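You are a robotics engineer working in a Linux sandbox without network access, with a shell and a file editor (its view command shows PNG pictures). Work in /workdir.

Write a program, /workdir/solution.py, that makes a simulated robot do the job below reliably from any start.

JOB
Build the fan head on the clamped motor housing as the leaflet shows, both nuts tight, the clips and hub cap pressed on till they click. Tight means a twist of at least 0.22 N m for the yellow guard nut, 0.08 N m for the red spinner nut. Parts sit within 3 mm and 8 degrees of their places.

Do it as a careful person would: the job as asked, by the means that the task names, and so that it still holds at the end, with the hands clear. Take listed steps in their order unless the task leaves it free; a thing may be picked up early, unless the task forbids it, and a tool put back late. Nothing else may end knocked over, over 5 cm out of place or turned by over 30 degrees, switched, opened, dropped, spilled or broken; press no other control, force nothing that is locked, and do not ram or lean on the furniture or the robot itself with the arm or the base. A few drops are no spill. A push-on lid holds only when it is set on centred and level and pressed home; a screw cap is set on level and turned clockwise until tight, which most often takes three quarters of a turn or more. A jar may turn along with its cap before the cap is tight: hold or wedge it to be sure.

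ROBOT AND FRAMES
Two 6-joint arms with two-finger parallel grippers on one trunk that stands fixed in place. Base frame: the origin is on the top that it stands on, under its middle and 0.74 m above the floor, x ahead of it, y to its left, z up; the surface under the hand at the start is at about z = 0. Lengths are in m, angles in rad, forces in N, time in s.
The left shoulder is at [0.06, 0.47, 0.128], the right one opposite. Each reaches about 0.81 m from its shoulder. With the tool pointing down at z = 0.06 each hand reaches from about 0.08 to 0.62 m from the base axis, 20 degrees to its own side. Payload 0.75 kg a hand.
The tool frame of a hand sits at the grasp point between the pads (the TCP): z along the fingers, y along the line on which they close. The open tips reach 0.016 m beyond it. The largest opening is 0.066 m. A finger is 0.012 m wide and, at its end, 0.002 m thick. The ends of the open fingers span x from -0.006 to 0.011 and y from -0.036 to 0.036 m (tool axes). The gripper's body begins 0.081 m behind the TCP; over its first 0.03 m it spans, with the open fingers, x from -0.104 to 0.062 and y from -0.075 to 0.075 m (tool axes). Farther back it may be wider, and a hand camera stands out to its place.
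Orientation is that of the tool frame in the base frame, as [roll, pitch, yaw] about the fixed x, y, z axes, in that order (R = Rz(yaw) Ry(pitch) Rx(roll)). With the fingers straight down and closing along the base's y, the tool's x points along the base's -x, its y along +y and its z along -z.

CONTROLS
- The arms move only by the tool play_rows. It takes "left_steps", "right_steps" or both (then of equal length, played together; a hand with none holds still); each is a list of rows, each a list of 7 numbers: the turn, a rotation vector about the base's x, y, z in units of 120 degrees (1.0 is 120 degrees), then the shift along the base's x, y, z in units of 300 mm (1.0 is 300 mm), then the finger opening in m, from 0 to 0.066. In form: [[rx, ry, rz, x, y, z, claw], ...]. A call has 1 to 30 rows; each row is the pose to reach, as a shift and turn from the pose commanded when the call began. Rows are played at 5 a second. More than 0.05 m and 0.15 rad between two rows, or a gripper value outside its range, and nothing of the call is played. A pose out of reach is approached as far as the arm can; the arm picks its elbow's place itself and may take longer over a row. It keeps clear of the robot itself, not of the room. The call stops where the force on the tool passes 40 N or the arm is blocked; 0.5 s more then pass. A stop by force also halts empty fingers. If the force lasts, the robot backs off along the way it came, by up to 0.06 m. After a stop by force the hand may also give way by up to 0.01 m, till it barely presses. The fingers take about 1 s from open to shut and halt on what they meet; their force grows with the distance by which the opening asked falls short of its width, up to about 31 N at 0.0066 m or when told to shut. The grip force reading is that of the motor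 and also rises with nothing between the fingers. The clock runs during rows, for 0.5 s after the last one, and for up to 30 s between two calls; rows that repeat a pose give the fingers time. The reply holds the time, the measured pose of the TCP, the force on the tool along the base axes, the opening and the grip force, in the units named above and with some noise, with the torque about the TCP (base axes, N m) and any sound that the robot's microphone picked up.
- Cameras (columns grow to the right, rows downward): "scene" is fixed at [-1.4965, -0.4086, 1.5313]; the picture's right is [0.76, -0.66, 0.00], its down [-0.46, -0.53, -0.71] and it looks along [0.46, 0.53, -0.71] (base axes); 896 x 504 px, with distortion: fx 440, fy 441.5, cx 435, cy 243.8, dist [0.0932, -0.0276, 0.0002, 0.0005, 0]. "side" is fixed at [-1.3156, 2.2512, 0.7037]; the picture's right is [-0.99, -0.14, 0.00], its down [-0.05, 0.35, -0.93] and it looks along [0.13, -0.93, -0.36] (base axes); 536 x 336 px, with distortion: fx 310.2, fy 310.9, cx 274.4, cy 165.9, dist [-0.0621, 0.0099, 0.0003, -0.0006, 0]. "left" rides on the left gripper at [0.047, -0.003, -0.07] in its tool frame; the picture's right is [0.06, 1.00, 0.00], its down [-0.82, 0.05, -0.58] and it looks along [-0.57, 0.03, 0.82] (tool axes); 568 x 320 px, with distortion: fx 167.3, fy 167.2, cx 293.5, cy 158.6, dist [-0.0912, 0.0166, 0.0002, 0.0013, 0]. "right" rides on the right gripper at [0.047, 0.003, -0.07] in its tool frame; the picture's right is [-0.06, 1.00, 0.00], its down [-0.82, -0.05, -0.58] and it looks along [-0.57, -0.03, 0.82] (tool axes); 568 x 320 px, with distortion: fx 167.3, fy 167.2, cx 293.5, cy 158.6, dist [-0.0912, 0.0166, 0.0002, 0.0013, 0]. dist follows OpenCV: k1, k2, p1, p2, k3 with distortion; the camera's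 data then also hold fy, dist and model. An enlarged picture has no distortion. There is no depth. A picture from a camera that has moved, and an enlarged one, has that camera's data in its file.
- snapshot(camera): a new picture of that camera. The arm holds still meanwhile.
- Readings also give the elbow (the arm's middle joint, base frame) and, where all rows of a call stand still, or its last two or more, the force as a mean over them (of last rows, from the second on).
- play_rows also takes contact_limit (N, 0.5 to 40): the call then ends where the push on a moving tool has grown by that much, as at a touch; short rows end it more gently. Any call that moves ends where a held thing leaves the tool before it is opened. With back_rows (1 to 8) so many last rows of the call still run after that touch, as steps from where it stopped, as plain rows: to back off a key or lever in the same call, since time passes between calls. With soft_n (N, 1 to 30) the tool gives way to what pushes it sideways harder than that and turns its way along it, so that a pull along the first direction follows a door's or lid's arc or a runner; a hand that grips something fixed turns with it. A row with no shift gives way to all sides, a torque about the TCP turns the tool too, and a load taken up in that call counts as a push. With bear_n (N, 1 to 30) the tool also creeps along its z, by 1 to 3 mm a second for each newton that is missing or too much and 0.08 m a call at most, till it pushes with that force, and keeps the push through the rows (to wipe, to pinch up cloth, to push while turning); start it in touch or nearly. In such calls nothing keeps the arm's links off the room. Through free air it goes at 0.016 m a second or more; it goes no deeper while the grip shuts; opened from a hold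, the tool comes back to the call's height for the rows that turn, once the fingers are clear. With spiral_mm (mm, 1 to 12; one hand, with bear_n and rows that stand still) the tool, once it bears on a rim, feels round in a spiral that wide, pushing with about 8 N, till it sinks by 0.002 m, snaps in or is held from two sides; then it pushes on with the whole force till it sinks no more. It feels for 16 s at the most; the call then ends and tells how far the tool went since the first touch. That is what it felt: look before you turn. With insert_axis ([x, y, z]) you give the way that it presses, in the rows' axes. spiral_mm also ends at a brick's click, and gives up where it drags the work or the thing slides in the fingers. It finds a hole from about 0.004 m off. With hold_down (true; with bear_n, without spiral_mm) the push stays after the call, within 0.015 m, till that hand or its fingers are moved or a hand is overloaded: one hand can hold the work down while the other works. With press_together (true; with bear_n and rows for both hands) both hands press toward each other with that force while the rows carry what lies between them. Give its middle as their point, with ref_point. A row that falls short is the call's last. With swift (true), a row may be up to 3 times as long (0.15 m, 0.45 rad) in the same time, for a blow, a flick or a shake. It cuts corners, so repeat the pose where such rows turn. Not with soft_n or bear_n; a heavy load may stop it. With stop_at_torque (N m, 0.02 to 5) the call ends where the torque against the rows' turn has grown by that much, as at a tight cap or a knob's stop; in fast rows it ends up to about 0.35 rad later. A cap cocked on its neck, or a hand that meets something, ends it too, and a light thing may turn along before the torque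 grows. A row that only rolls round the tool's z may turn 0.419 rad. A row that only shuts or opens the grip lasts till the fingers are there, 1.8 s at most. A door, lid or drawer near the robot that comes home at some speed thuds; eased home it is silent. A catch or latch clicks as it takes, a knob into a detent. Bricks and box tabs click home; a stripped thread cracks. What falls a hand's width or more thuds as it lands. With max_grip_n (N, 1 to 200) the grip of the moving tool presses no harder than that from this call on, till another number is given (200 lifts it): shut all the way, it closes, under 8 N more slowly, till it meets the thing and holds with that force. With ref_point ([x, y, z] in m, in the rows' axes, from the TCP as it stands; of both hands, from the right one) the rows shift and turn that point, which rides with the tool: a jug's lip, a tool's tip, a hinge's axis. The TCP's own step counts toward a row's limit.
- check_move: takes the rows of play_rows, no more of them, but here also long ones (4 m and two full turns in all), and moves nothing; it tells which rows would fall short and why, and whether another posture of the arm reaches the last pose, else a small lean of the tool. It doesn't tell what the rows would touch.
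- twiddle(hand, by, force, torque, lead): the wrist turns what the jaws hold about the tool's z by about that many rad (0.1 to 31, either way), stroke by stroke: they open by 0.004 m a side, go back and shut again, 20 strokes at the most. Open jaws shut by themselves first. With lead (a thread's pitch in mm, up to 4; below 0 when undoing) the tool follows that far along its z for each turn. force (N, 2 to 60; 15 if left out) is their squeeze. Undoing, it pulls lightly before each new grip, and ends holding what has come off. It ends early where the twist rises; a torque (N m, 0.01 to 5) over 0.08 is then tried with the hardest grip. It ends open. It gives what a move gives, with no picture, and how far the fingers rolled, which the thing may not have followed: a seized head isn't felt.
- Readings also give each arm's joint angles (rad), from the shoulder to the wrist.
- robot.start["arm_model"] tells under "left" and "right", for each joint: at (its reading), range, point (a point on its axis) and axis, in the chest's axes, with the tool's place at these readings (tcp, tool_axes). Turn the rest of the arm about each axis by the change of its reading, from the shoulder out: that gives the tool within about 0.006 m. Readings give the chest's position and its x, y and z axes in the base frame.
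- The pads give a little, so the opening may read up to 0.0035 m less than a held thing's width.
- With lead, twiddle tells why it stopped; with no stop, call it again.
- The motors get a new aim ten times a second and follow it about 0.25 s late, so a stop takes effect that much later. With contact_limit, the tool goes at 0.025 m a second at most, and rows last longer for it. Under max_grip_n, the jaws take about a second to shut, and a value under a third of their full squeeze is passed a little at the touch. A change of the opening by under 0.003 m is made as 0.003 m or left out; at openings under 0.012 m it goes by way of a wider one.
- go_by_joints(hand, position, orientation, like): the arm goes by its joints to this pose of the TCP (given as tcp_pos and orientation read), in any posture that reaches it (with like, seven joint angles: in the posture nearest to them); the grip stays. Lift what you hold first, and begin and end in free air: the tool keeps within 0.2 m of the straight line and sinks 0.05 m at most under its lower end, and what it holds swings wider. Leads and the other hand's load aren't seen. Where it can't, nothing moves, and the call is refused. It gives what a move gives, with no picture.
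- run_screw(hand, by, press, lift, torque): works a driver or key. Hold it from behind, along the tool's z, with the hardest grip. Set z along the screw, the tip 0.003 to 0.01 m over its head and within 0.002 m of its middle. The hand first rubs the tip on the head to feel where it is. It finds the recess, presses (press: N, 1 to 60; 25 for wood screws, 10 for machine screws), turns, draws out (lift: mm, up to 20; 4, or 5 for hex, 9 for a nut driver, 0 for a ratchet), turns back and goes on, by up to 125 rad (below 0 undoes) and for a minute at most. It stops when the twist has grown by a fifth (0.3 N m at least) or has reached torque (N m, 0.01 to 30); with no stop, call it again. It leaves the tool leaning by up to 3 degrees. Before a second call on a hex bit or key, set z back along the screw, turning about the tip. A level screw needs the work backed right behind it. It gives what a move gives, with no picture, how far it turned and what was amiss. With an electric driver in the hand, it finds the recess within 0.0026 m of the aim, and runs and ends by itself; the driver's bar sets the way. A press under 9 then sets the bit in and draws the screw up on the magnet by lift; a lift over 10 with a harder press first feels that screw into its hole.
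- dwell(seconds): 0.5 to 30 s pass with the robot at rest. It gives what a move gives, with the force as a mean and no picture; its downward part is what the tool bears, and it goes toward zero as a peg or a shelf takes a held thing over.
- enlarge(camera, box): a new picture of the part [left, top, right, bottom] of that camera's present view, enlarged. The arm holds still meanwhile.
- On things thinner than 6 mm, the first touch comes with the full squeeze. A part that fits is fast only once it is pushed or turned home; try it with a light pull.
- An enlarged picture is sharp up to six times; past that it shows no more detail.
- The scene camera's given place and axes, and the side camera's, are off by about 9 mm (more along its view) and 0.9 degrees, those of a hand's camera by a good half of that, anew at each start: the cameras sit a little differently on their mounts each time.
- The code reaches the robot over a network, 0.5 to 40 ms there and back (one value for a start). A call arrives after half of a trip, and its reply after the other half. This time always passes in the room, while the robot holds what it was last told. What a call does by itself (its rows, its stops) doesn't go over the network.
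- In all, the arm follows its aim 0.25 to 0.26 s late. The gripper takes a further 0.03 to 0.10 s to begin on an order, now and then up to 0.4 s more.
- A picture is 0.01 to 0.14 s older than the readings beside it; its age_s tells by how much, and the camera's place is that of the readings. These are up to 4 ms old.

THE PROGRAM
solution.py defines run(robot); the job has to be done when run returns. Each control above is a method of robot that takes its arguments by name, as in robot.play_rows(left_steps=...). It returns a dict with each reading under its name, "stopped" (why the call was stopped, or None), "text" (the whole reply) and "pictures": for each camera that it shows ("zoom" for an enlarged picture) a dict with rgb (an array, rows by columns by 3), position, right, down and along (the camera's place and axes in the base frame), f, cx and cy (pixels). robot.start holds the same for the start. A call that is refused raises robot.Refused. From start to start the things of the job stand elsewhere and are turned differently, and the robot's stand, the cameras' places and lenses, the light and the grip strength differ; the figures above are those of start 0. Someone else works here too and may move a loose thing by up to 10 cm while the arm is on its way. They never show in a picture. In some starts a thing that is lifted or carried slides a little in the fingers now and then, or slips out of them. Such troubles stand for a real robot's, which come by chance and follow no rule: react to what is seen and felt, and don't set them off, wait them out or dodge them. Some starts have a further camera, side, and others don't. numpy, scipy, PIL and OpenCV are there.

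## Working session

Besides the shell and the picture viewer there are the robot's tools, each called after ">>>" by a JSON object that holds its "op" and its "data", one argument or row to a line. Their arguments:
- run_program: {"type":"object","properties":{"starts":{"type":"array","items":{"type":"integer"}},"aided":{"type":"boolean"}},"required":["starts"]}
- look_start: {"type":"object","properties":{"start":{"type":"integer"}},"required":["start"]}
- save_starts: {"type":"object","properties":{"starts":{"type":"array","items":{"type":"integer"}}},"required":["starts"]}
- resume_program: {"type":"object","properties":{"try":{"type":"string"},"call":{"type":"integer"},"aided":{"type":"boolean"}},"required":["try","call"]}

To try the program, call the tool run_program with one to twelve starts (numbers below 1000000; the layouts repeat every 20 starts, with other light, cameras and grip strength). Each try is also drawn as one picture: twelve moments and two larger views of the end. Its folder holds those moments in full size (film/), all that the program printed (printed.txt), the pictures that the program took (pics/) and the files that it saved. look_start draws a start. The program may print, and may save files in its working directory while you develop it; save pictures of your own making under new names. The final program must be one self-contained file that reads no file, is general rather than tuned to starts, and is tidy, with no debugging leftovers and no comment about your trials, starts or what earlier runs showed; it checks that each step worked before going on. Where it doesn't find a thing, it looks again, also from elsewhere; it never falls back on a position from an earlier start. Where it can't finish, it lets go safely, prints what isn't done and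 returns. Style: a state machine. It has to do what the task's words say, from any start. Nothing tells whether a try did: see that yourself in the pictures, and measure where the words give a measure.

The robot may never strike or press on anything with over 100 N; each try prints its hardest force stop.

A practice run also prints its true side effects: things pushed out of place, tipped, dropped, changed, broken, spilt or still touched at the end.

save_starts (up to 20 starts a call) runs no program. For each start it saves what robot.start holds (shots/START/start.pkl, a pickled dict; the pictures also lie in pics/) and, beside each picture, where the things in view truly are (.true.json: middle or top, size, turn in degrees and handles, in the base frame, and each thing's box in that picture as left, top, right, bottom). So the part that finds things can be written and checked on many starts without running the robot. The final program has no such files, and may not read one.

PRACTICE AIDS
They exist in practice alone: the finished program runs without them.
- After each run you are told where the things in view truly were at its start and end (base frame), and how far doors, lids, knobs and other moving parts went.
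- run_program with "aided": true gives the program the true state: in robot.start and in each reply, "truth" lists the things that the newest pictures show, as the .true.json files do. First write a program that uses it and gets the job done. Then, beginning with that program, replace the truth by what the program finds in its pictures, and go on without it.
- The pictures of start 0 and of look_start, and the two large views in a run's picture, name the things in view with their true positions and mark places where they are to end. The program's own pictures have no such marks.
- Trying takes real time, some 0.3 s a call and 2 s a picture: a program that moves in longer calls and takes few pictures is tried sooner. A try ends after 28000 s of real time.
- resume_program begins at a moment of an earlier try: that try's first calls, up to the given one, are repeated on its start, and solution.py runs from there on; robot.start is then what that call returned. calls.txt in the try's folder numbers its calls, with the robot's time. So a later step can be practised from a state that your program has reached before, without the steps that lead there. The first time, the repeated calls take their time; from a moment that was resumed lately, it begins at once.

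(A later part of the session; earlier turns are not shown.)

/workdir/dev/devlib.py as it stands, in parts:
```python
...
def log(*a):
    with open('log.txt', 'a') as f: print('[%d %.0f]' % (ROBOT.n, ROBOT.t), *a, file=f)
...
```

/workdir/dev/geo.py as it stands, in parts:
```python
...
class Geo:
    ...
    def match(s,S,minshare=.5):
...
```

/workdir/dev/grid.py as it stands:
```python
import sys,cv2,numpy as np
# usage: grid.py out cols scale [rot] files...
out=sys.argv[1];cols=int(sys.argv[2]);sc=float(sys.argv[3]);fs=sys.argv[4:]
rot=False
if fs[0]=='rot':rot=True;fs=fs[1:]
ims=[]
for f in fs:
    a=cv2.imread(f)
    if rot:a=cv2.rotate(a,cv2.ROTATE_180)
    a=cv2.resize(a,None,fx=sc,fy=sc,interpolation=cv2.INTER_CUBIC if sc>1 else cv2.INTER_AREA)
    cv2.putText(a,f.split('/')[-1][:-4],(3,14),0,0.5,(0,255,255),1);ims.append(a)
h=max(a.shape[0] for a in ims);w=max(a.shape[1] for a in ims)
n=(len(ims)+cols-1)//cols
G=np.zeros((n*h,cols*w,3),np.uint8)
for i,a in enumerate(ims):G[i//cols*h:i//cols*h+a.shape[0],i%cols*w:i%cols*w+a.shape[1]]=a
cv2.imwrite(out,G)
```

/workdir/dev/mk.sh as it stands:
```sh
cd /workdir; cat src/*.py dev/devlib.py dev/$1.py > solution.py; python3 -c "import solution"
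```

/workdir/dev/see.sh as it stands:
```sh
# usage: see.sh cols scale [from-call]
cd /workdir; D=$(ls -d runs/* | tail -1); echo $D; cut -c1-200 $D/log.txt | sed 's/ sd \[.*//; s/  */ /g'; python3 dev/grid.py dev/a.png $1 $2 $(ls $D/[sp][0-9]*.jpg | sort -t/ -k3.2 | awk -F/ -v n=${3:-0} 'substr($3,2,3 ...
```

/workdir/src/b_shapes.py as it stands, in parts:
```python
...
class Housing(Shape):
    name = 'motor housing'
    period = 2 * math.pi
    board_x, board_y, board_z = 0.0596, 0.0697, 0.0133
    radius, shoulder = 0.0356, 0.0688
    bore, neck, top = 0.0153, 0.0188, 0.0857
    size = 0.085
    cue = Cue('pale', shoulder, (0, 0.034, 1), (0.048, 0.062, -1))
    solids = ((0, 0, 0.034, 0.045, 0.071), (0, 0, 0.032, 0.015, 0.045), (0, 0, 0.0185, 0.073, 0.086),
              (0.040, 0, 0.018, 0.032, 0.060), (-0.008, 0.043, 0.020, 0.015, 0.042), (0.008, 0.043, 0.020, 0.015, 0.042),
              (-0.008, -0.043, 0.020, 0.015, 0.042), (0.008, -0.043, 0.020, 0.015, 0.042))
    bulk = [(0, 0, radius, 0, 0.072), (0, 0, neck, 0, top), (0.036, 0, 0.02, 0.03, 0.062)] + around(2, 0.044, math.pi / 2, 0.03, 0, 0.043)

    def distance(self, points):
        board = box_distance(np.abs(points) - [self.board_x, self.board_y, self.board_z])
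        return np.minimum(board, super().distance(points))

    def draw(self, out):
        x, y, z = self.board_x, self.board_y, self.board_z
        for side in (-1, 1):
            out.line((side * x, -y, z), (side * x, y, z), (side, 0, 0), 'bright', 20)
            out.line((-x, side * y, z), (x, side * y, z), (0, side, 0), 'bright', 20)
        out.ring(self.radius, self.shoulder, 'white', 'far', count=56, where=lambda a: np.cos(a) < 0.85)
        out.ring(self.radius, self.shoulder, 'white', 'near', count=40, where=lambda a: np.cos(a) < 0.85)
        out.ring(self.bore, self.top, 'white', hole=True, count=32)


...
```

>>> {"op": "run_program", "data": {
  "starts": [22]
}}

```text
start 22: the program ran to its end; ended at 71 s after 74 calls; force stops 0; side effects: none; picture: runs/026_start22/film.png
truly, at the start (base frame, m): fan motor middle [0.288, 0.03, 0.039], turned -92.0 degrees; grey rear guard middle [0.325, 0.212, 0.022], turned -80.0 degrees; teal rotor middle [0.568, 0.205, 0.01], turned -68.0 degrees; white front guard middle [0.24, -0.183, 0.026], turned -105.0 degrees; yellow guard nut middle [0.383, 0.406, 0.007], turned 177.0 degrees; red spinner nut middle [0.475, 0.024, 0.008], turned 63.0 degrees; teal hub cap middle [0.249, -0.384, 0.007], turned 146.0 degrees; blue guard clip middle [0.27, 0.071, 0.007], turned 153.0 degrees; blue guard clip middle [0.375, -0.337, 0.007], turned -163.0 degrees; blue guard clip middle [0.441, -0.107, 0.007], turned 149.0 degrees; blue guard clip middle [0.37, -0.442, 0.007], turned 129.0 degrees; leaflet middle [0.631, -0.196, 0.133], turned -88.0 degrees
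truly, at the end (base frame, m): fan motor middle [0.288, 0.03, 0.039], turned -92.0 degrees; grey rear guard middle [0.325, 0.212, 0.022], turned -80.0 degrees; teal rotor middle [0.568, 0.205, 0.01], turned -68.0 degrees; white front guard middle [0.24, -0.183, 0.026], turned -105.0 degrees; yellow guard nut middle [0.383, 0.406, 0.007], turned 177.0 degrees; red spinner nut middle [0.475, 0.024, 0.008], turned 63.0 degrees; teal hub cap middle [0.249, -0.384, 0.007], turned 146.0 degrees; blue guard clip middle [0.27, 0.071, 0.007], turned 153.0 degrees; blue guard clip middle [0.375, -0.337, 0.007], turned -163.0 degrees; blue guard clip middle [0.441, -0.107, 0.007], turned 149.0 degrees; blue guard clip middle [0.37, -0.442, 0.007], turned 129.0 degrees; leaflet middle [0.631, -0.196, 0.133], turned -88.0 degrees
```

```bash
cd /workdir && sh dev/see.sh 6 0.5
```

```text
runs/026_start22
[1 0] fingers fingers 0.97 n 70/72 moved [-2.9 0.4 6.3 -3.8 -1. 3. ]
[2 0] fingers fingers 1.00 n 72/72 moved [ 5.2 0.9 -6.3 -4.6 8.8 7.3]
[6 6] spot leaflet 0.72 0.95 n 73/96 moved [ 29.7 -7.3 -20.9 25.3 35.2 -8.6]
[7 6] spot motor housing 0.63 0.63 0.22 0.20 0.44 0.44 0.15 0.19 n 52/81 moved [ 0.5 -1.3 4.3 -9.5 -5.9 362.9]
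[8 6] spot motor housing 0.24 0.20 0.19 0.23 0.31 0.15 0.11 0.25 n 13/90 moved [ -21.3 -2.3 0.6 1.6 3.8 -325. ]
[9 6] spot motor housing 0.18 0.11 0.14 0.15 0.18 0.15 0.17 0.21 n 17/81 moved [15. 1.6 2. -0.3 6.4 -2.6]
[10 6] spot white front guard 0.27 0.31 0.27 0.15 0.13 n 25/143 moved [ 7.1 16.9 3.5 -0.7 12.3 -134.8]
[11 6] spot white front guard 0.19 0.23 0.24 0.28 0.32 n 37/147 moved [ -1.2 14.8 -10. -16.3 -4.7 -196.5]
[12 6] spot white front guard 0.11 0.11 0.14 0.13 0.10 n 20/148 moved [-27.4 18.3 -0.2 1.2 -1.8 176.1]
[13 6] spot grey rear guard 0.46 0.42 0.97 0.97 0.97 n 178/219 moved [-32.6 -42.8 16.9 37.4 -40.7 202.4]
[16 12] spot motor housing 0.07 0.08 0.12 0.00 0.07 0.12 0.14 0.11 n 8/81 moved [-21.7 11.5 -1.2 9.9 -13.1 6. ]
[17 12] spot motor housing 0.11 0.04 0.14 0.10 0.10 0.09 0.12 0.15 n 7/80 moved [ 13.9 -23.3 -1.4 11.1 -10.1 129.9]
[18 12] spot motor housing 0.24 0.33 0.38 0.30 0.22 0.24 0.24 0.26 n 29/79 moved [ -11.9 8.4 -11.4 -23.6 28.2 -182.6]
[19 12] spot white front guard 0.47 0.96 0.96 0.47 0.47 n 95/135 moved [ 16.1 -24. -15.1 41.1 -1.5 98.2]
[22 16] spot motor housing 0.91 0.91 0.35 0.32 0.47 0.47 0.38 0.36 n 82/90 moved [ 2.8 8.1 -3.5 0.6 5.6 -7.7]
[24 20] look grey rear guard 0.99 n 187/220 moved [ 1.3 -2.2 0.5 -2.3 -1.2 -6.7]
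[25 20] look motor housing 0.71 n 32/76 moved [-0.5 0.3 -0.1 -1. 2.7 -2.4]
[27 23] look grey rear guard 0.82 n 23/221 moved [-0.3 -2.3 0.1 -3.6 1.7 0.3]
[28 23] look motor housing 0.86 n 83/97 moved [ 1.1 -0.3 -0.3 0.1 -1.5 -1.5]
[30 27] look grey rear guard 0.99 n 120/222 moved [ 0.2 -0.3 -0.9 -0.9 1.4 -2.3]
[31 27] look motor housing 0.80 n 64/86 moved [ 0.5 0.3 -0.1 -0.7 2.4 -0.4]
[33 31] look grey rear guard 0.99 n 195/232 moved [ 0.3 -0.2 0.2 0.3 -2.4 -1.8]
[34 31] look motor housing 0.63 n 38/76 moved [-0.2 0.3 0.4 -1.2 3. 0.1]
[36 36] look grey rear guard 0.98 n 191/232 moved [-0.8 0.8 -0.1 3.3 1.9 -0.3]
[37 36] look motor housing 0.75 n 38/75 moved [ 1.1 -0.4 -0.7 0.3 -0.5 1.1]
[37 36] calibrated True [-14.1 10.3 -7.9 43.9 -61.3 11.8 1.1 1.4 -6.9 1.8 -13.7 -7.4 0.3 1.2 0.2 2.7 -6.2]
[40 44] look white front guard 0.99 n 164/172 moved [ -5.9 -14.6 -0.3 -43.4 -15.1 -12.5]
[41 44] look motor housing 0.82 n 62/76 moved [ 0.2 0.1 0.5 -4.2 3.5 1.3]
[43 47] look white front guard 0.95 n 72/151 moved [-2.3 -0.2 0.1 -3. 4.1 2.6]
[44 47] look motor housing 0.86 n 86/100 moved [ 0.1 0.5 0.5 -0.9 -2. 2.2]
[46 51] look white front guard 0.83 n 49/125 moved [ 1.1 -0.3 0.1 -0.3 -1.9 0.8]
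[47 51] look motor housing 0.81 n 73/90 moved [-0.6 0.4 -0.2 2.8 2.8 1.4]
[49 54] look white front guard 0.99 n 136/153 moved [-0.1 0.4 0.1 -0.2 0.7 1.6]
[50 54] look motor housing 0.88 n 23/76 moved [ 0.2 0.1 -0.3 1.4 -0.7 2.1]
[52 60] look white front guard 0.95 n 138/154 moved [-0.4 0.2 0.1 0.6 2.4 0.9]
[53 60] look motor housing 0.74 n 20/70 moved [ 0.2 0. 0.3 -3.1 1.3 -0.6]
[53 60] calibrated True [-15.3 0.1 4.2 24.9 -31.2 -24.4 -1. -0.4 8.1 -14.4 5.4 -6. 1.2 -1.3 1.1 -1.5 -1.7]
[56 63] spot yellow guard nut 0.96 n 75/97 moved [ 1.8 2.8 0.9 2.1 -0.2 -0. ]
[57 63] spot teal rotor 0.88 0.90 0.36 0.33 0.32 0.88 n 109/136 moved [ 0.5 1.2 -0.8 -1.2 -3.7 -496.6]
[58 63] spot teal hub cap 0.05 n 5/98 moved [-2.9 -0.6 -0. 0.2 -0.1 0. ]
[59 63] spot teal hub cap 0.04 n 4/99 moved [ 1.4 3. -0. -0.1 0.1 0. ]
[60 63] spot red spinner nut 1.00 n 51/51 moved [ 4. 0.1 -0.6 -0.2 0.9 0. ]
[61 63] spot blue guard clip 0.98 n 60/61 moved [ 1.4 -2.1 0.1 -1. 1.2 0. ]
[62 63] spot blue guard clip 1.00 n 61/61 moved [ 1.7 -2.3 0.6 -1.7 0.3 0. ]
[63 63] spot blue guard clip 0.95 n 58/61 moved [ 3.1 -0.8 -0.4 -0.3 0.8 0. ]
[64 63] spot blue guard clip 1.00 n 23/61 moved [ 4.9 -11.8 -0. 0.1 0.4 0. ]
[65 63] spot fan motor 0.09 0.12 0.07 0.10 0.07 0.07 0.10 0.09 n 15/88 moved [ -5.1 6.1 0.2 0.2 0.1 -92.5]
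[66 63] spot fan motor 0.80 0.73 0.70 0.56 0.39 0.48 0.53 0.71 n 28/90 moved [ 0.2 -2. -0.4 -2.8 0.7 -258.1]
[67 63] spot fan motor 0.08 0.09 0.08 0.15 0.07 0.07 0.09 0.11 n 13/84 moved [ 5.1 1.6 0.2 -0.7 1.1 -40.6]
[70 68] spot teal hub cap 0.91 n 89/98 moved [ 1.3 -0.2 -0.1 2.3 1.4 0. ]
[71 68] spot blue guard clip 0.90 n 55/61 moved [ 0. 1.9 0.1 -0.3 0.2 0. ]
[74 71] spot fan motor 0.78 0.51 0.47 0.31 0.43 0.55 0.58 0.64 n 60/77 moved [ 0.4 0.7 2. 3.6 -10.7 -100.8]
[74 71] PART leaflet (array([ 547.1, -205. , -0. ]), 1)
[74 71] PART motor housing (array([369.4, -22.9, -0.2]), 179)
[74 71] PART white front guard (array([ 248. , -184.8, 0. ]), -15)
[74 71] PART grey rear guard (array([336.6, 209.2, -0. ]), 10)
[74 71] PART yellow guard nut (array([395.7, 402.1, 0.1]), 0)
[74 71] PART teal rotor (array([581. , 206.8, 0. ]), -69)
[74 71] PART teal hub cap (array([ 255.8, -386.7, -0. ]), 0)
[74 71] PART red spinner nut (array([484.4, 20.1, -0. ]), 0)
[74 71] PART blue guard clip (array([ 382. , -339.1, 0. ]), 0)
[74 71] PART blue guard clip (array([ 376.2, -444.3, 0. ]), 0)
[74 71] PART blue guard clip (array([ 450., -110., -0.]), 0)
[74 71] PART blue guard clip (array([279.7, 68.5, 0. ]), 0)
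[74 71] PART fan motor (array([297.5, 28.3, 0.1]), -86)
[74 71] cpu 10.218126063
```

```bash
cd /workdir && sed -i "s/    name = 'motor housing'\n//" src/b_shapes.py && python3 - <<'EOF'
f='/workdir/src/b_shapes.py';s=open(f).read();s=s.replace("    name = 'motor housing'\n    period = 2 * math.pi","    name = 'motor housing'\n    period = math.pi");open(f,'w').write(s)
EOF
sh dev/mk.sh x3
```

```text
(no output)
```

>>> {"op": "run_program", "data": {
  "starts": [20,21,23,24,25,26,27,28,29,30]
}}

```text
start 20: the program ran to its end; ended at 68 s after 66 calls; force stops 0; side effects: none; picture: runs/027_start20/film.png
truly, at the start (base frame, m): fan motor middle [0.172, 0.04, 0.039], turned -120.0 degrees; grey rear guard middle [0.197, 0.201, 0.022], turned -83.0 degrees; teal rotor middle [0.411, 0.19, 0.01], turned -17.0 degrees; white front guard middle [0.16, -0.195, 0.026], turned -71.0 degrees; yellow guard nut middle [0.415, 0.37, 0.007], turned -16.0 degrees; red spinner nut middle [0.337, -0.046, 0.008], turned 29.0 degrees; teal hub cap middle [0.432, -0.279, 0.007], turned 96.0 degrees; blue guard clip middle [0.391, -0.005, 0.007], turned -27.0 degrees; blue guard clip middle [0.453, -0.337, 0.007], turned -107.0 degrees; blue guard clip middle [0.349, -0.168, 0.007], turned -59.0 degrees; blue guard clip middle [0.432, -0.156, 0.007], turned -179.0 degrees; leaflet middle [0.584, -0.14, 0.133], turned -90.0 degrees
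truly, at the end (base frame, m): fan motor middle [0.172, 0.04, 0.039], turned -120.0 degrees; grey rear guard middle [0.197, 0.201, 0.022], turned -83.0 degrees; teal rotor middle [0.411, 0.19, 0.01], turned -17.0 degrees; white front guard middle [0.16, -0.195, 0.026], turned -71.0 degrees; yellow guard nut middle [0.415, 0.37, 0.007], turned -16.0 degrees; red spinner nut middle [0.337, -0.046, 0.008], turned 29.0 degrees; teal hub cap middle [0.432, -0.279, 0.007], turned 96.0 degrees; blue guard clip middle [0.453, -0.337, 0.007], turned -107.0 degrees; blue guard clip middle [0.349, -0.168, 0.007], turned -59.0 degrees; blue guard clip middle [0.432, -0.156, 0.007], turned -179.0 degrees; leaflet middle [0.584, -0.14, 0.133], turned -90.0 degrees

start 21: the program ran to its end; ended at 77 s after 69 calls; force stops 0; side effects: none; picture: runs/027_start21/film.png
truly, at the start (base frame, m): fan motor middle [0.221, -0.032, 0.039], turned 127.0 degrees; grey rear guard middle [0.24, 0.143, 0.022], turned -76.0 degrees; teal rotor middle [0.569, 0.231, 0.01], turned -126.0 degrees; white front guard middle [0.359, -0.245, 0.026], turned -91.0 degrees; yellow guard nut middle [0.181, 0.32, 0.007], turned -59.0 degrees; red spinner nut middle [0.401, -0.033, 0.008], turned -134.0 degrees; teal hub cap middle [0.205, -0.397, 0.007], turned -150.0 degrees; blue guard clip middle [0.216, -0.16, 0.007], turned 131.0 degrees; blue guard clip middle [0.453, -0.113, 0.007], turned 19.0 degrees; blue guard clip middle [0.495, -0.226, 0.007], turned -46.0 degrees; blue guard clip middle [0.336, -0.436, 0.007], turned -74.0 degrees; leaflet middle [0.634, -0.14, 0.133], turned -90.0 degrees
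truly, at the end (base frame, m): fan motor middle [0.221, -0.032, 0.039], turned 127.0 degrees; grey rear guard middle [0.24, 0.143, 0.022], turned -76.0 degrees; teal rotor middle [0.569, 0.231, 0.01], turned -126.0 degrees; white front guard middle [0.359, -0.245, 0.026], turned -91.0 degrees; yellow guard nut middle [0.181, 0.32, 0.007], turned -59.0 degrees; red spinner nut middle [0.401, -0.033, 0.008], turned -134.0 degrees; teal hub cap middle [0.205, -0.397, 0.007], turned -150.0 degrees; blue guard clip middle [0.216, -0.16, 0.007], turned 131.0 degrees; blue guard clip middle [0.453, -0.113, 0.007], turned 19.0 degrees; blue guard clip middle [0.495, -0.226, 0.007], turned -46.0 degrees; blue guard clip middle [0.336, -0.436, 0.007], turned -74.0 degrees; leaflet middle [0.634, -0.14, 0.133], turned -90.0 degrees

start 23: the program ran to its end; ended at 64 s after 58 calls; force stops 0; side effects: none; picture: runs/027_start23/film.png
truly, at the start (base frame, m): fan motor middle [0.353, 0.388, 0.039], turned 150.0 degrees; grey rear guard middle [0.198, 0.183, 0.022], turned -85.0 degrees; teal rotor middle [0.416, 0.208, 0.01], turned -64.0 degrees; white front guard middle [0.213, -0.157, 0.026], turned 158.0 degrees; yellow guard nut middle [0.507, 0.358, 0.007], turned 177.0 degrees; red spinner nut middle [0.489, 0.03, 0.008], turned -97.0 degrees; teal hub cap middle [0.424, -0.381, 0.007], turned 108.0 degrees; blue guard clip middle [0.41, -0.084, 0.007], turned 87.0 degrees; blue guard clip middle [0.392, -0.161, 0.007], turned 151.0 degrees; blue guard clip middle [0.218, 0.048, 0.007], turned -102.0 degrees; blue guard clip middle [0.456, -0.129, 0.007], turned -9.0 degrees; leaflet middle [0.634, -0.09, 0.133], turned -90.0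 degrees
truly, at the end (base frame, m): fan motor middle [0.353, 0.388, 0.039], turned 150.0 degrees; grey rear guard middle [0.198, 0.183, 0.022], turned -85.0 degrees; teal rotor middle [0.416, 0.208, 0.01], turned -64.0 degrees; white front guard middle [0.213, -0.157, 0.026], turned 158.0 degrees; yellow guard nut middle [0.507, 0.358, 0.007], turned 177.0 degrees; red spinner nut middle [0.489, 0.03, 0.008], turned -97.0 degrees; teal hub cap middle [0.424, -0.381, 0.007], turned 108.0 degrees; blue guard clip middle [0.41, -0.084, 0.007], turned 87.0 degrees; blue guard clip middle [0.392, -0.161, 0.007], turned 151.0 degrees; blue guard clip middle [0.218, 0.048, 0.007], turned -102.0 degrees; blue guard clip middle [0.456, -0.129, 0.007], turned -9.0 degrees

start 24: the program ran to its end; ended at 69 s after 66 calls; force stops 0; side effects: none; picture: runs/027_start24/film.png
truly, at the start (base frame, m): fan motor middle [0.462, -0.025, 0.039], turned 42.0 degrees; grey rear guard middle [0.214, 0.227, 0.022], turned -33.0 degrees; teal rotor middle [0.541, 0.232, 0.01], turned 170.0 degrees; white front guard middle [0.218, -0.223, 0.026], turned -162.0 degrees; yellow guard nut middle [0.436, 0.392, 0.007], turned -71.0 degrees; red spinner nut middle [0.448, -0.292, 0.008], turned 6.0 degrees; teal hub cap middle [0.489, -0.399, 0.007], turned 29.0 degrees; blue guard clip middle [0.189, 0.045, 0.007], turned 2.0 degrees; blue guard clip middle [0.298, -0.055, 0.007], turned 24.0 degrees; blue guard clip middle [0.416, 0.08, 0.007], turned -32.0 degrees; blue guard clip middle [0.36, -0.385, 0.007], turned -150.0 degrees; leaflet middle [0.634, -0.09, 0.133], turned -90.0 degrees
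truly, at the end (base frame, m): fan motor middle [0.462, -0.025, 0.039], turned 42.0 degrees; grey rear guard middle [0.214, 0.227, 0.022], turned -33.0 degrees; teal rotor middle [0.541, 0.232, 0.01], turned 170.0 degrees; white front guard middle [0.218, -0.223, 0.026], turned -162.0 degrees; yellow guard nut middle [0.436, 0.392, 0.007], turned -71.0 degrees; red spinner nut middle [0.448, -0.292, 0.008], turned 6.0 degrees; teal hub cap middle [0.489, -0.399, 0.007], turned 29.0 degrees; blue guard clip middle [0.189, 0.045, 0.007], turned 2.0 degrees; blue guard clip middle [0.298, -0.055, 0.007], turned 24.0 degrees; blue guard clip middle [0.416, 0.08, 0.007], turned -32.0 degrees; blue guard clip middle [0.36, -0.385, 0.007], turned -150.0 degrees; leaflet middle [0.634, -0.09, 0.133], turned -90.0 degrees

start 25: the program ran to its end; ended at 71 s after 64 calls; force stops 0; side effects: none; picture: runs/027_start25/film.png
truly, at the start (base frame, m): fan motor middle [0.38, 0.286, 0.039], turned -108.0 degrees; grey rear guard middle [0.206, 0.245, 0.022], turned -71.0 degrees; teal rotor middle [0.536, 0.348, 0.01], turned -6.0 degrees; white front guard middle [0.329, -0.136, 0.026], turned -79.0 degrees; yellow guard nut middle [0.401, 0.183, 0.007], turned -46.0 degrees; red spinner nut middle [0.381, 0.023, 0.008], turned -96.0 degrees; teal hub cap middle [0.419, -0.382, 0.007], turned 97.0 degrees; blue guard clip middle [0.341, 0.041, 0.007], turned 23.0 degrees; blue guard clip middle [0.403, -0.322, 0.007], turned -4.0 degrees; leaflet middle [0.58, -0.06, 0.133], turned -89.0 degrees
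truly, at the end (base frame, m): fan motor middle [0.38, 0.286, 0.039], turned -108.0 degrees; grey rear guard middle [0.206, 0.245, 0.022], turned -71.0 degrees; teal rotor middle [0.536, 0.348, 0.01], turned -6.0 degrees; white front guard middle [0.329, -0.136, 0.026], turned -79.0 degrees; yellow guard nut middle [0.401, 0.183, 0.007], turned -46.0 degrees; red spinner nut middle [0.381, 0.023, 0.008], turned -96.0 degrees; teal hub cap middle [0.419, -0.382, 0.007], turned 97.0 degrees; blue guard clip middle [0.341, 0.041, 0.007], turned 23.0 degrees; blue guard clip middle [0.403, -0.322, 0.007], turned -4.0 degrees; leaflet middle [0.58, -0.06, 0.133], turned -89.0 degrees

start 26: the program ran to its end; ended at 70 s after 62 calls; force stops 0; side effects: none; picture: runs/027_start26/film.png
truly, at the start (base frame, m): fan motor middle [0.388, 0.262, 0.039], turned 109.0 degrees; grey rear guard middle [0.178, 0.159, 0.022], turned 0.0 degrees; teal rotor middle [0.522, 0.259, 0.01], turned -150.0 degrees; white front guard middle [0.253, -0.174, 0.026], turned 68.0 degrees; yellow guard nut middle [0.49, 0.404, 0.007], turned -171.0 degrees; red spinner nut middle [0.458, -0.158, 0.008], turned -112.0 degrees; teal hub cap middle [0.248, -0.396, 0.007], turned -152.0 degrees; blue guard clip middle [0.435, -0.005, 0.007], turned 117.0 degrees; blue guard clip middle [0.389, 0.012, 0.007], turned -105.0 degrees; blue guard clip middle [0.542, -0.334, 0.007], turned 69.0 degrees; leaflet middle [0.636, -0.089, 0.133], turned -90.0 degrees
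truly, at the end (base frame, m): fan motor middle [0.388, 0.262, 0.039], turned 109.0 degrees; grey rear guard middle [0.178, 0.159, 0.022], turned 0.0 degrees; teal rotor middle [0.522, 0.259, 0.01], turned -150.0 degrees; white front guard middle [0.253, -0.174, 0.026], turned 68.0 degrees; yellow guard nut middle [0.49, 0.404, 0.007], turned -171.0 degrees; red spinner nut middle [0.458, -0.158, 0.008], turned -112.0 degrees; teal hub cap middle [0.248, -0.396, 0.007], turned -152.0 degrees; blue guard clip middle [0.435, -0.005, 0.007], turned 117.0 degrees; blue guard clip middle [0.474, 0.064, 0.007], turned -28.0 degrees; blue guard clip middle [0.389, 0.012, 0.007], turned -105.0 degrees; blue guard clip middle [0.542, -0.334, 0.007], turned 69.0 degrees; leaflet middle [0.636, -0.089, 0.133], turned -90.0 degrees

start 27: the program ran to its end; ended at 78 s after 63 calls; force stops 0; side effects: none; picture: runs/027_start27/film.png
truly, at the start (base frame, m): fan motor middle [0.29, 0.359, 0.039], turned -180.0 degrees; grey rear guard middle [0.209, 0.167, 0.022], turned -54.0 degrees; teal rotor middle [0.457, 0.248, 0.01], turned -96.0 degrees; white front guard middle [0.132, -0.203, 0.026], turned 4.0 degrees; yellow guard nut middle [0.445, 0.392, 0.007], turned -98.0 degrees; red spinner nut middle [0.493, -0.095, 0.008], turned 39.0 degrees; teal hub cap middle [0.296, -0.428, 0.007], turned -153.0 degrees; blue guard clip middle [0.487, -0.275, 0.007], turned -97.0 degrees; blue guard clip middle [0.418, -0.332, 0.007], turned 162.0 degrees; blue guard clip middle [0.372, -0.184, 0.007], turned -31.0 degrees; leaflet middle [0.634, -0.14, 0.133], turned -90.0 degrees
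truly, at the end (base frame, m): fan motor middle [0.29, 0.359, 0.039], turned -180.0 degrees; grey rear guard middle [0.209, 0.167, 0.022], turned -54.0 degrees; teal rotor middle [0.457, 0.248, 0.01], turned -96.0 degrees; white front guard middle [0.132, -0.203, 0.026], turned 4.0 degrees; yellow guard nut middle [0.445, 0.392, 0.007], turned -98.0 degrees; red spinner nut middle [0.493, -0.095, 0.008], turned 39.0 degrees; teal hub cap middle [0.296, -0.428, 0.007], turned -153.0 degrees; blue guard clip middle [0.487, -0.275, 0.007], turned -97.0 degrees; blue guard clip middle [0.418, -0.332, 0.007], turned 162.0 degrees; blue guard clip middle [0.479, 0.014, 0.007], turned 24.0 degrees; blue guard clip middle [0.372, -0.184, 0.007], turned -31.0 degrees; leaflet middle [0.634, -0.14, 0.133], turned -90.0 degrees

start 28: the program ran to its end; ended at 70 s after 65 calls; force stops 0; side effects: none; picture: runs/027_start28/film.png
truly, at the start (base frame, m): fan motor middle [0.481, 0.32, 0.039], turned 31.0 degrees; grey rear guard middle [0.191, 0.078, 0.022], turned 159.0 degrees; teal rotor middle [0.554, 0.215, 0.01], turned 92.0 degrees; white front guard middle [0.282, -0.198, 0.026], turned -120.0 degrees; yellow guard nut middle [0.318, 0.33, 0.007], turned -160.0 degrees; red spinner nut middle [0.442, -0.374, 0.008], turned 125.0 degrees; teal hub cap middle [0.302, -0.368, 0.007], turned 86.0 degrees; blue guard clip middle [0.479, -0.415, 0.007], turned 85.0 degrees; blue guard clip middle [0.511, -0.263, 0.007], turned 44.0 degrees; leaflet middle [0.679, -0.174, 0.133], turned -92.0 degrees
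truly, at the end (base frame, m): fan motor middle [0.481, 0.32, 0.039], turned 31.0 degrees; grey rear guard middle [0.191, 0.078, 0.022], turned 159.0 degrees; teal rotor middle [0.554, 0.215, 0.01], turned 92.0 degrees; white front guard middle [0.282, -0.198, 0.026], turned -120.0 degrees; yellow guard nut middle [0.318, 0.33, 0.007], turned -160.0 degrees; red spinner nut middle [0.442, -0.374, 0.008], turned 125.0 degrees; teal hub cap middle [0.302, -0.368, 0.007], turned 86.0 degrees; blue guard clip middle [0.479, -0.415, 0.007], turned 85.0 degrees; blue guard clip middle [0.488, 0.016, 0.007], turned -146.0 degrees; blue guard clip middle [0.511, -0.263, 0.007], turned 44.0 degrees; blue guard clip middle [0.531, -0.446, 0.007], turned -147.0 degrees; leaflet middle [0.679, -0.174, 0.133], turned -92.0 degrees

start 29: the program ran to its end; ended at 109 s after 87 calls; force stops 0; side effects: none; picture: runs/027_start29/film.png
truly, at the start (base frame, m): fan motor middle [0.344, 0.05, 0.039], turned 173.0 degrees; grey rear guard middle [0.048, 0.168, 0.022], turned -179.0 degrees; teal rotor middle [0.473, 0.181, 0.01], turned -10.0 degrees; white front guard middle [0.159, -0.273, 0.026], turned -86.0 degrees; yellow guard nut middle [0.369, 0.422, 0.007], turned 76.0 degrees; red spinner nut middle [0.385, -0.054, 0.008], turned -4.0 degrees; teal hub cap middle [0.379, -0.373, 0.007], turned 162.0 degrees; blue guard clip middle [0.347, -0.1, 0.007], turned 98.0 degrees; blue guard clip middle [0.323, -0.136, 0.007], turned -11.0 degrees; blue guard clip middle [0.287, -0.137, 0.007], turned -120.0 degrees; blue guard clip middle [0.44, -0.272, 0.007], turned 82.0 degrees; leaflet middle [0.584, -0.14, 0.133], turned -90.0 degrees
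truly, at the end (base frame, m): fan motor middle [0.344, 0.05, 0.039], turned 173.0 degrees; grey rear guard middle [0.048, 0.168, 0.022], turned -179.0 degrees; teal rotor middle [0.473, 0.181, 0.01], turned -10.0 degrees; white front guard middle [0.159, -0.273, 0.026], turned -86.0 degrees; yellow guard nut middle [0.369, 0.422, 0.007], turned 76.0 degrees; red spinner nut middle [0.385, -0.054, 0.008], turned -4.0 degrees; teal hub cap middle [0.379, -0.373, 0.007], turned 162.0 degrees; blue guard clip middle [0.347, -0.1, 0.007], turned 98.0 degrees; blue guard clip middle [0.323, -0.136, 0.007], turned -11.0 degrees; blue guard clip middle [0.287, -0.137, 0.007], turned -120.0 degrees; blue guard clip middle [0.44, -0.272, 0.007], turned 82.0 degrees; leaflet middle [0.584, -0.14, 0.133], turned -90.0 degrees

start 30: the program ran to its end; ended at 94 s after 85 calls; force stops 0; side effects: none; picture: runs/027_start30/film.png
truly, at the start (base frame, m): fan motor middle [0.49, -0.003, 0.039], turned 136.0 degrees; grey rear guard middle [0.244, 0.22, 0.022], turned -79.0 degrees; teal rotor middle [0.561, 0.224, 0.01], turned -83.0 degrees; white front guard middle [0.325, -0.198, 0.026], turned -79.0 degrees; yellow guard nut middle [0.516, 0.405, 0.007], turned 178.0 degrees; red spinner nut middle [0.438, 0.168, 0.008], turned 23.0 degrees; teal hub cap middle [0.483, -0.331, 0.007], turned 8.0 degrees; blue guard clip middle [0.44, -0.422, 0.007], turned -66.0 degrees; blue guard clip middle [0.474, -0.182, 0.007], turned -64.0 degrees; blue guard clip middle [0.414, 0.083, 0.007], turned -3.0 degrees; leaflet middle [0.634, -0.09, 0.133], turned -90.0 degrees
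truly, at the end (base frame, m): fan motor middle [0.49, -0.003, 0.039], turned 136.0 degrees; grey rear guard middle [0.244, 0.22, 0.022], turned -79.0 degrees; teal rotor middle [0.561, 0.224, 0.01], turned -83.0 degrees; white front guard middle [0.325, -0.198, 0.026], turned -79.0 degrees; yellow guard nut middle [0.516, 0.405, 0.007], turned 178.0 degrees; red spinner nut middle [0.438, 0.168, 0.008], turned 23.0 degrees; teal hub cap middle [0.483, -0.331, 0.007], turned 8.0 degrees; blue guard clip middle [0.173, 0.058, 0.007], turned 81.0 degrees; blue guard clip middle [0.44, -0.422, 0.007], turned -66.0 degrees; blue guard clip middle [0.474, -0.182, 0.007], turned -64.0 degrees; blue guard clip middle [0.414, 0.083, 0.007], turned -3.0 degrees; leaflet middle [0.634, -0.09, 0.133], turned -90.0 degrees
```

```bash
cd /workdir; cat > dev/sv.py <<'EOF'
import sys,glob,re
for d in sorted(glob.glob('/workdir/runs/*'))[-int(sys.argv[1]):]:
    L=open(d+'/log.txt').read().splitlines()
    print(d[14:],L[-1][:30],[l.split()[2:4] for l in L if 'calibrated' in l][0:2],'missing',[l.split('PART')[1] for l in L if 'PART' in l and 'None' in l],[l[:90] for l in L if 'Trouble' in l or 'Error' in l][-1:])
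    sp={}
    for l in L:
        m=re.match(r'\[(\d+) \d+\] (spot|look) ([a-z ]+) ([\d\. ]+) n (\d+)/(\d+)',l)
        if m:
            sh=max(map(float,m[4].split()))
            if m[2]=='spot' and 0.42<sh<0.75: sp.setdefault(m[3].split()[-1]+m[3][0],[]).append('%s:%.2f(%s/%s)'%(m[1],sh,m[5],m[6]))
            if m[2]=='look' and sh<0.6: sp.setdefault('LOOK'+m[3].split()[-1]+m[3][0],[]).append('%s:%.2f(%s/%s)'%(m[1],sh,m[5],m[6]))
    print('    ',' '.join(k+' '+','.join(v) for k,v in sp.items()))
EOF
python3 dev/sv.py 10
```

```text
027_start20 [66 68] cpu 8.01016598 [['calibrated', 'True'], ['calibrated', 'True']] missing [] []
     housingm 7:0.71(27/100)
027_start21 [69 77] cpu 6.842880746 [['calibrated', 'True'], ['calibrated', 'True']] missing [] []
     motorf 55:0.61(54/88)
027_start23 [58 64] cpu 5.786621876 [['calibrated', 'True'], ['calibrated', 'True']] missing [] []
     LOOKhousingm 45:0.44(14/76) capt 50:0.72(71/98)
027_start24 [66 67] cpu 7.80766514 [['calibrated', 'True'], ['calibrated', 'True']] missing [] []
     
027_start25 [64 69] cpu 7.038214984000001 [['calibrated', 'True'], ['calibrated', 'True']] missing [] []
     
027_start26 [62 70] cpu 5.912358911 [['calibrated', 'True'], ['calibrated', 'True']] missing [] []
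     
027_start27 [63 77] cpu 6.276608401 [['calibrated', 'True'], ['calibrated', 'True']] missing [] []
     
027_start28 [65 70] cpu 6.258224545999999 [['calibrated', 'True'], ['calibrated', 'True']] missing [] []
     
027_start29 [87 107] cpu 11.389435508 [['calibrated', 'True'], ['calibrated', 'True']] missing [] []
     
027_start30 [85 93] cpu 9.723650717 [['calibrated', 'True'], ['calibrated', 'True']] missing [] []
     
```

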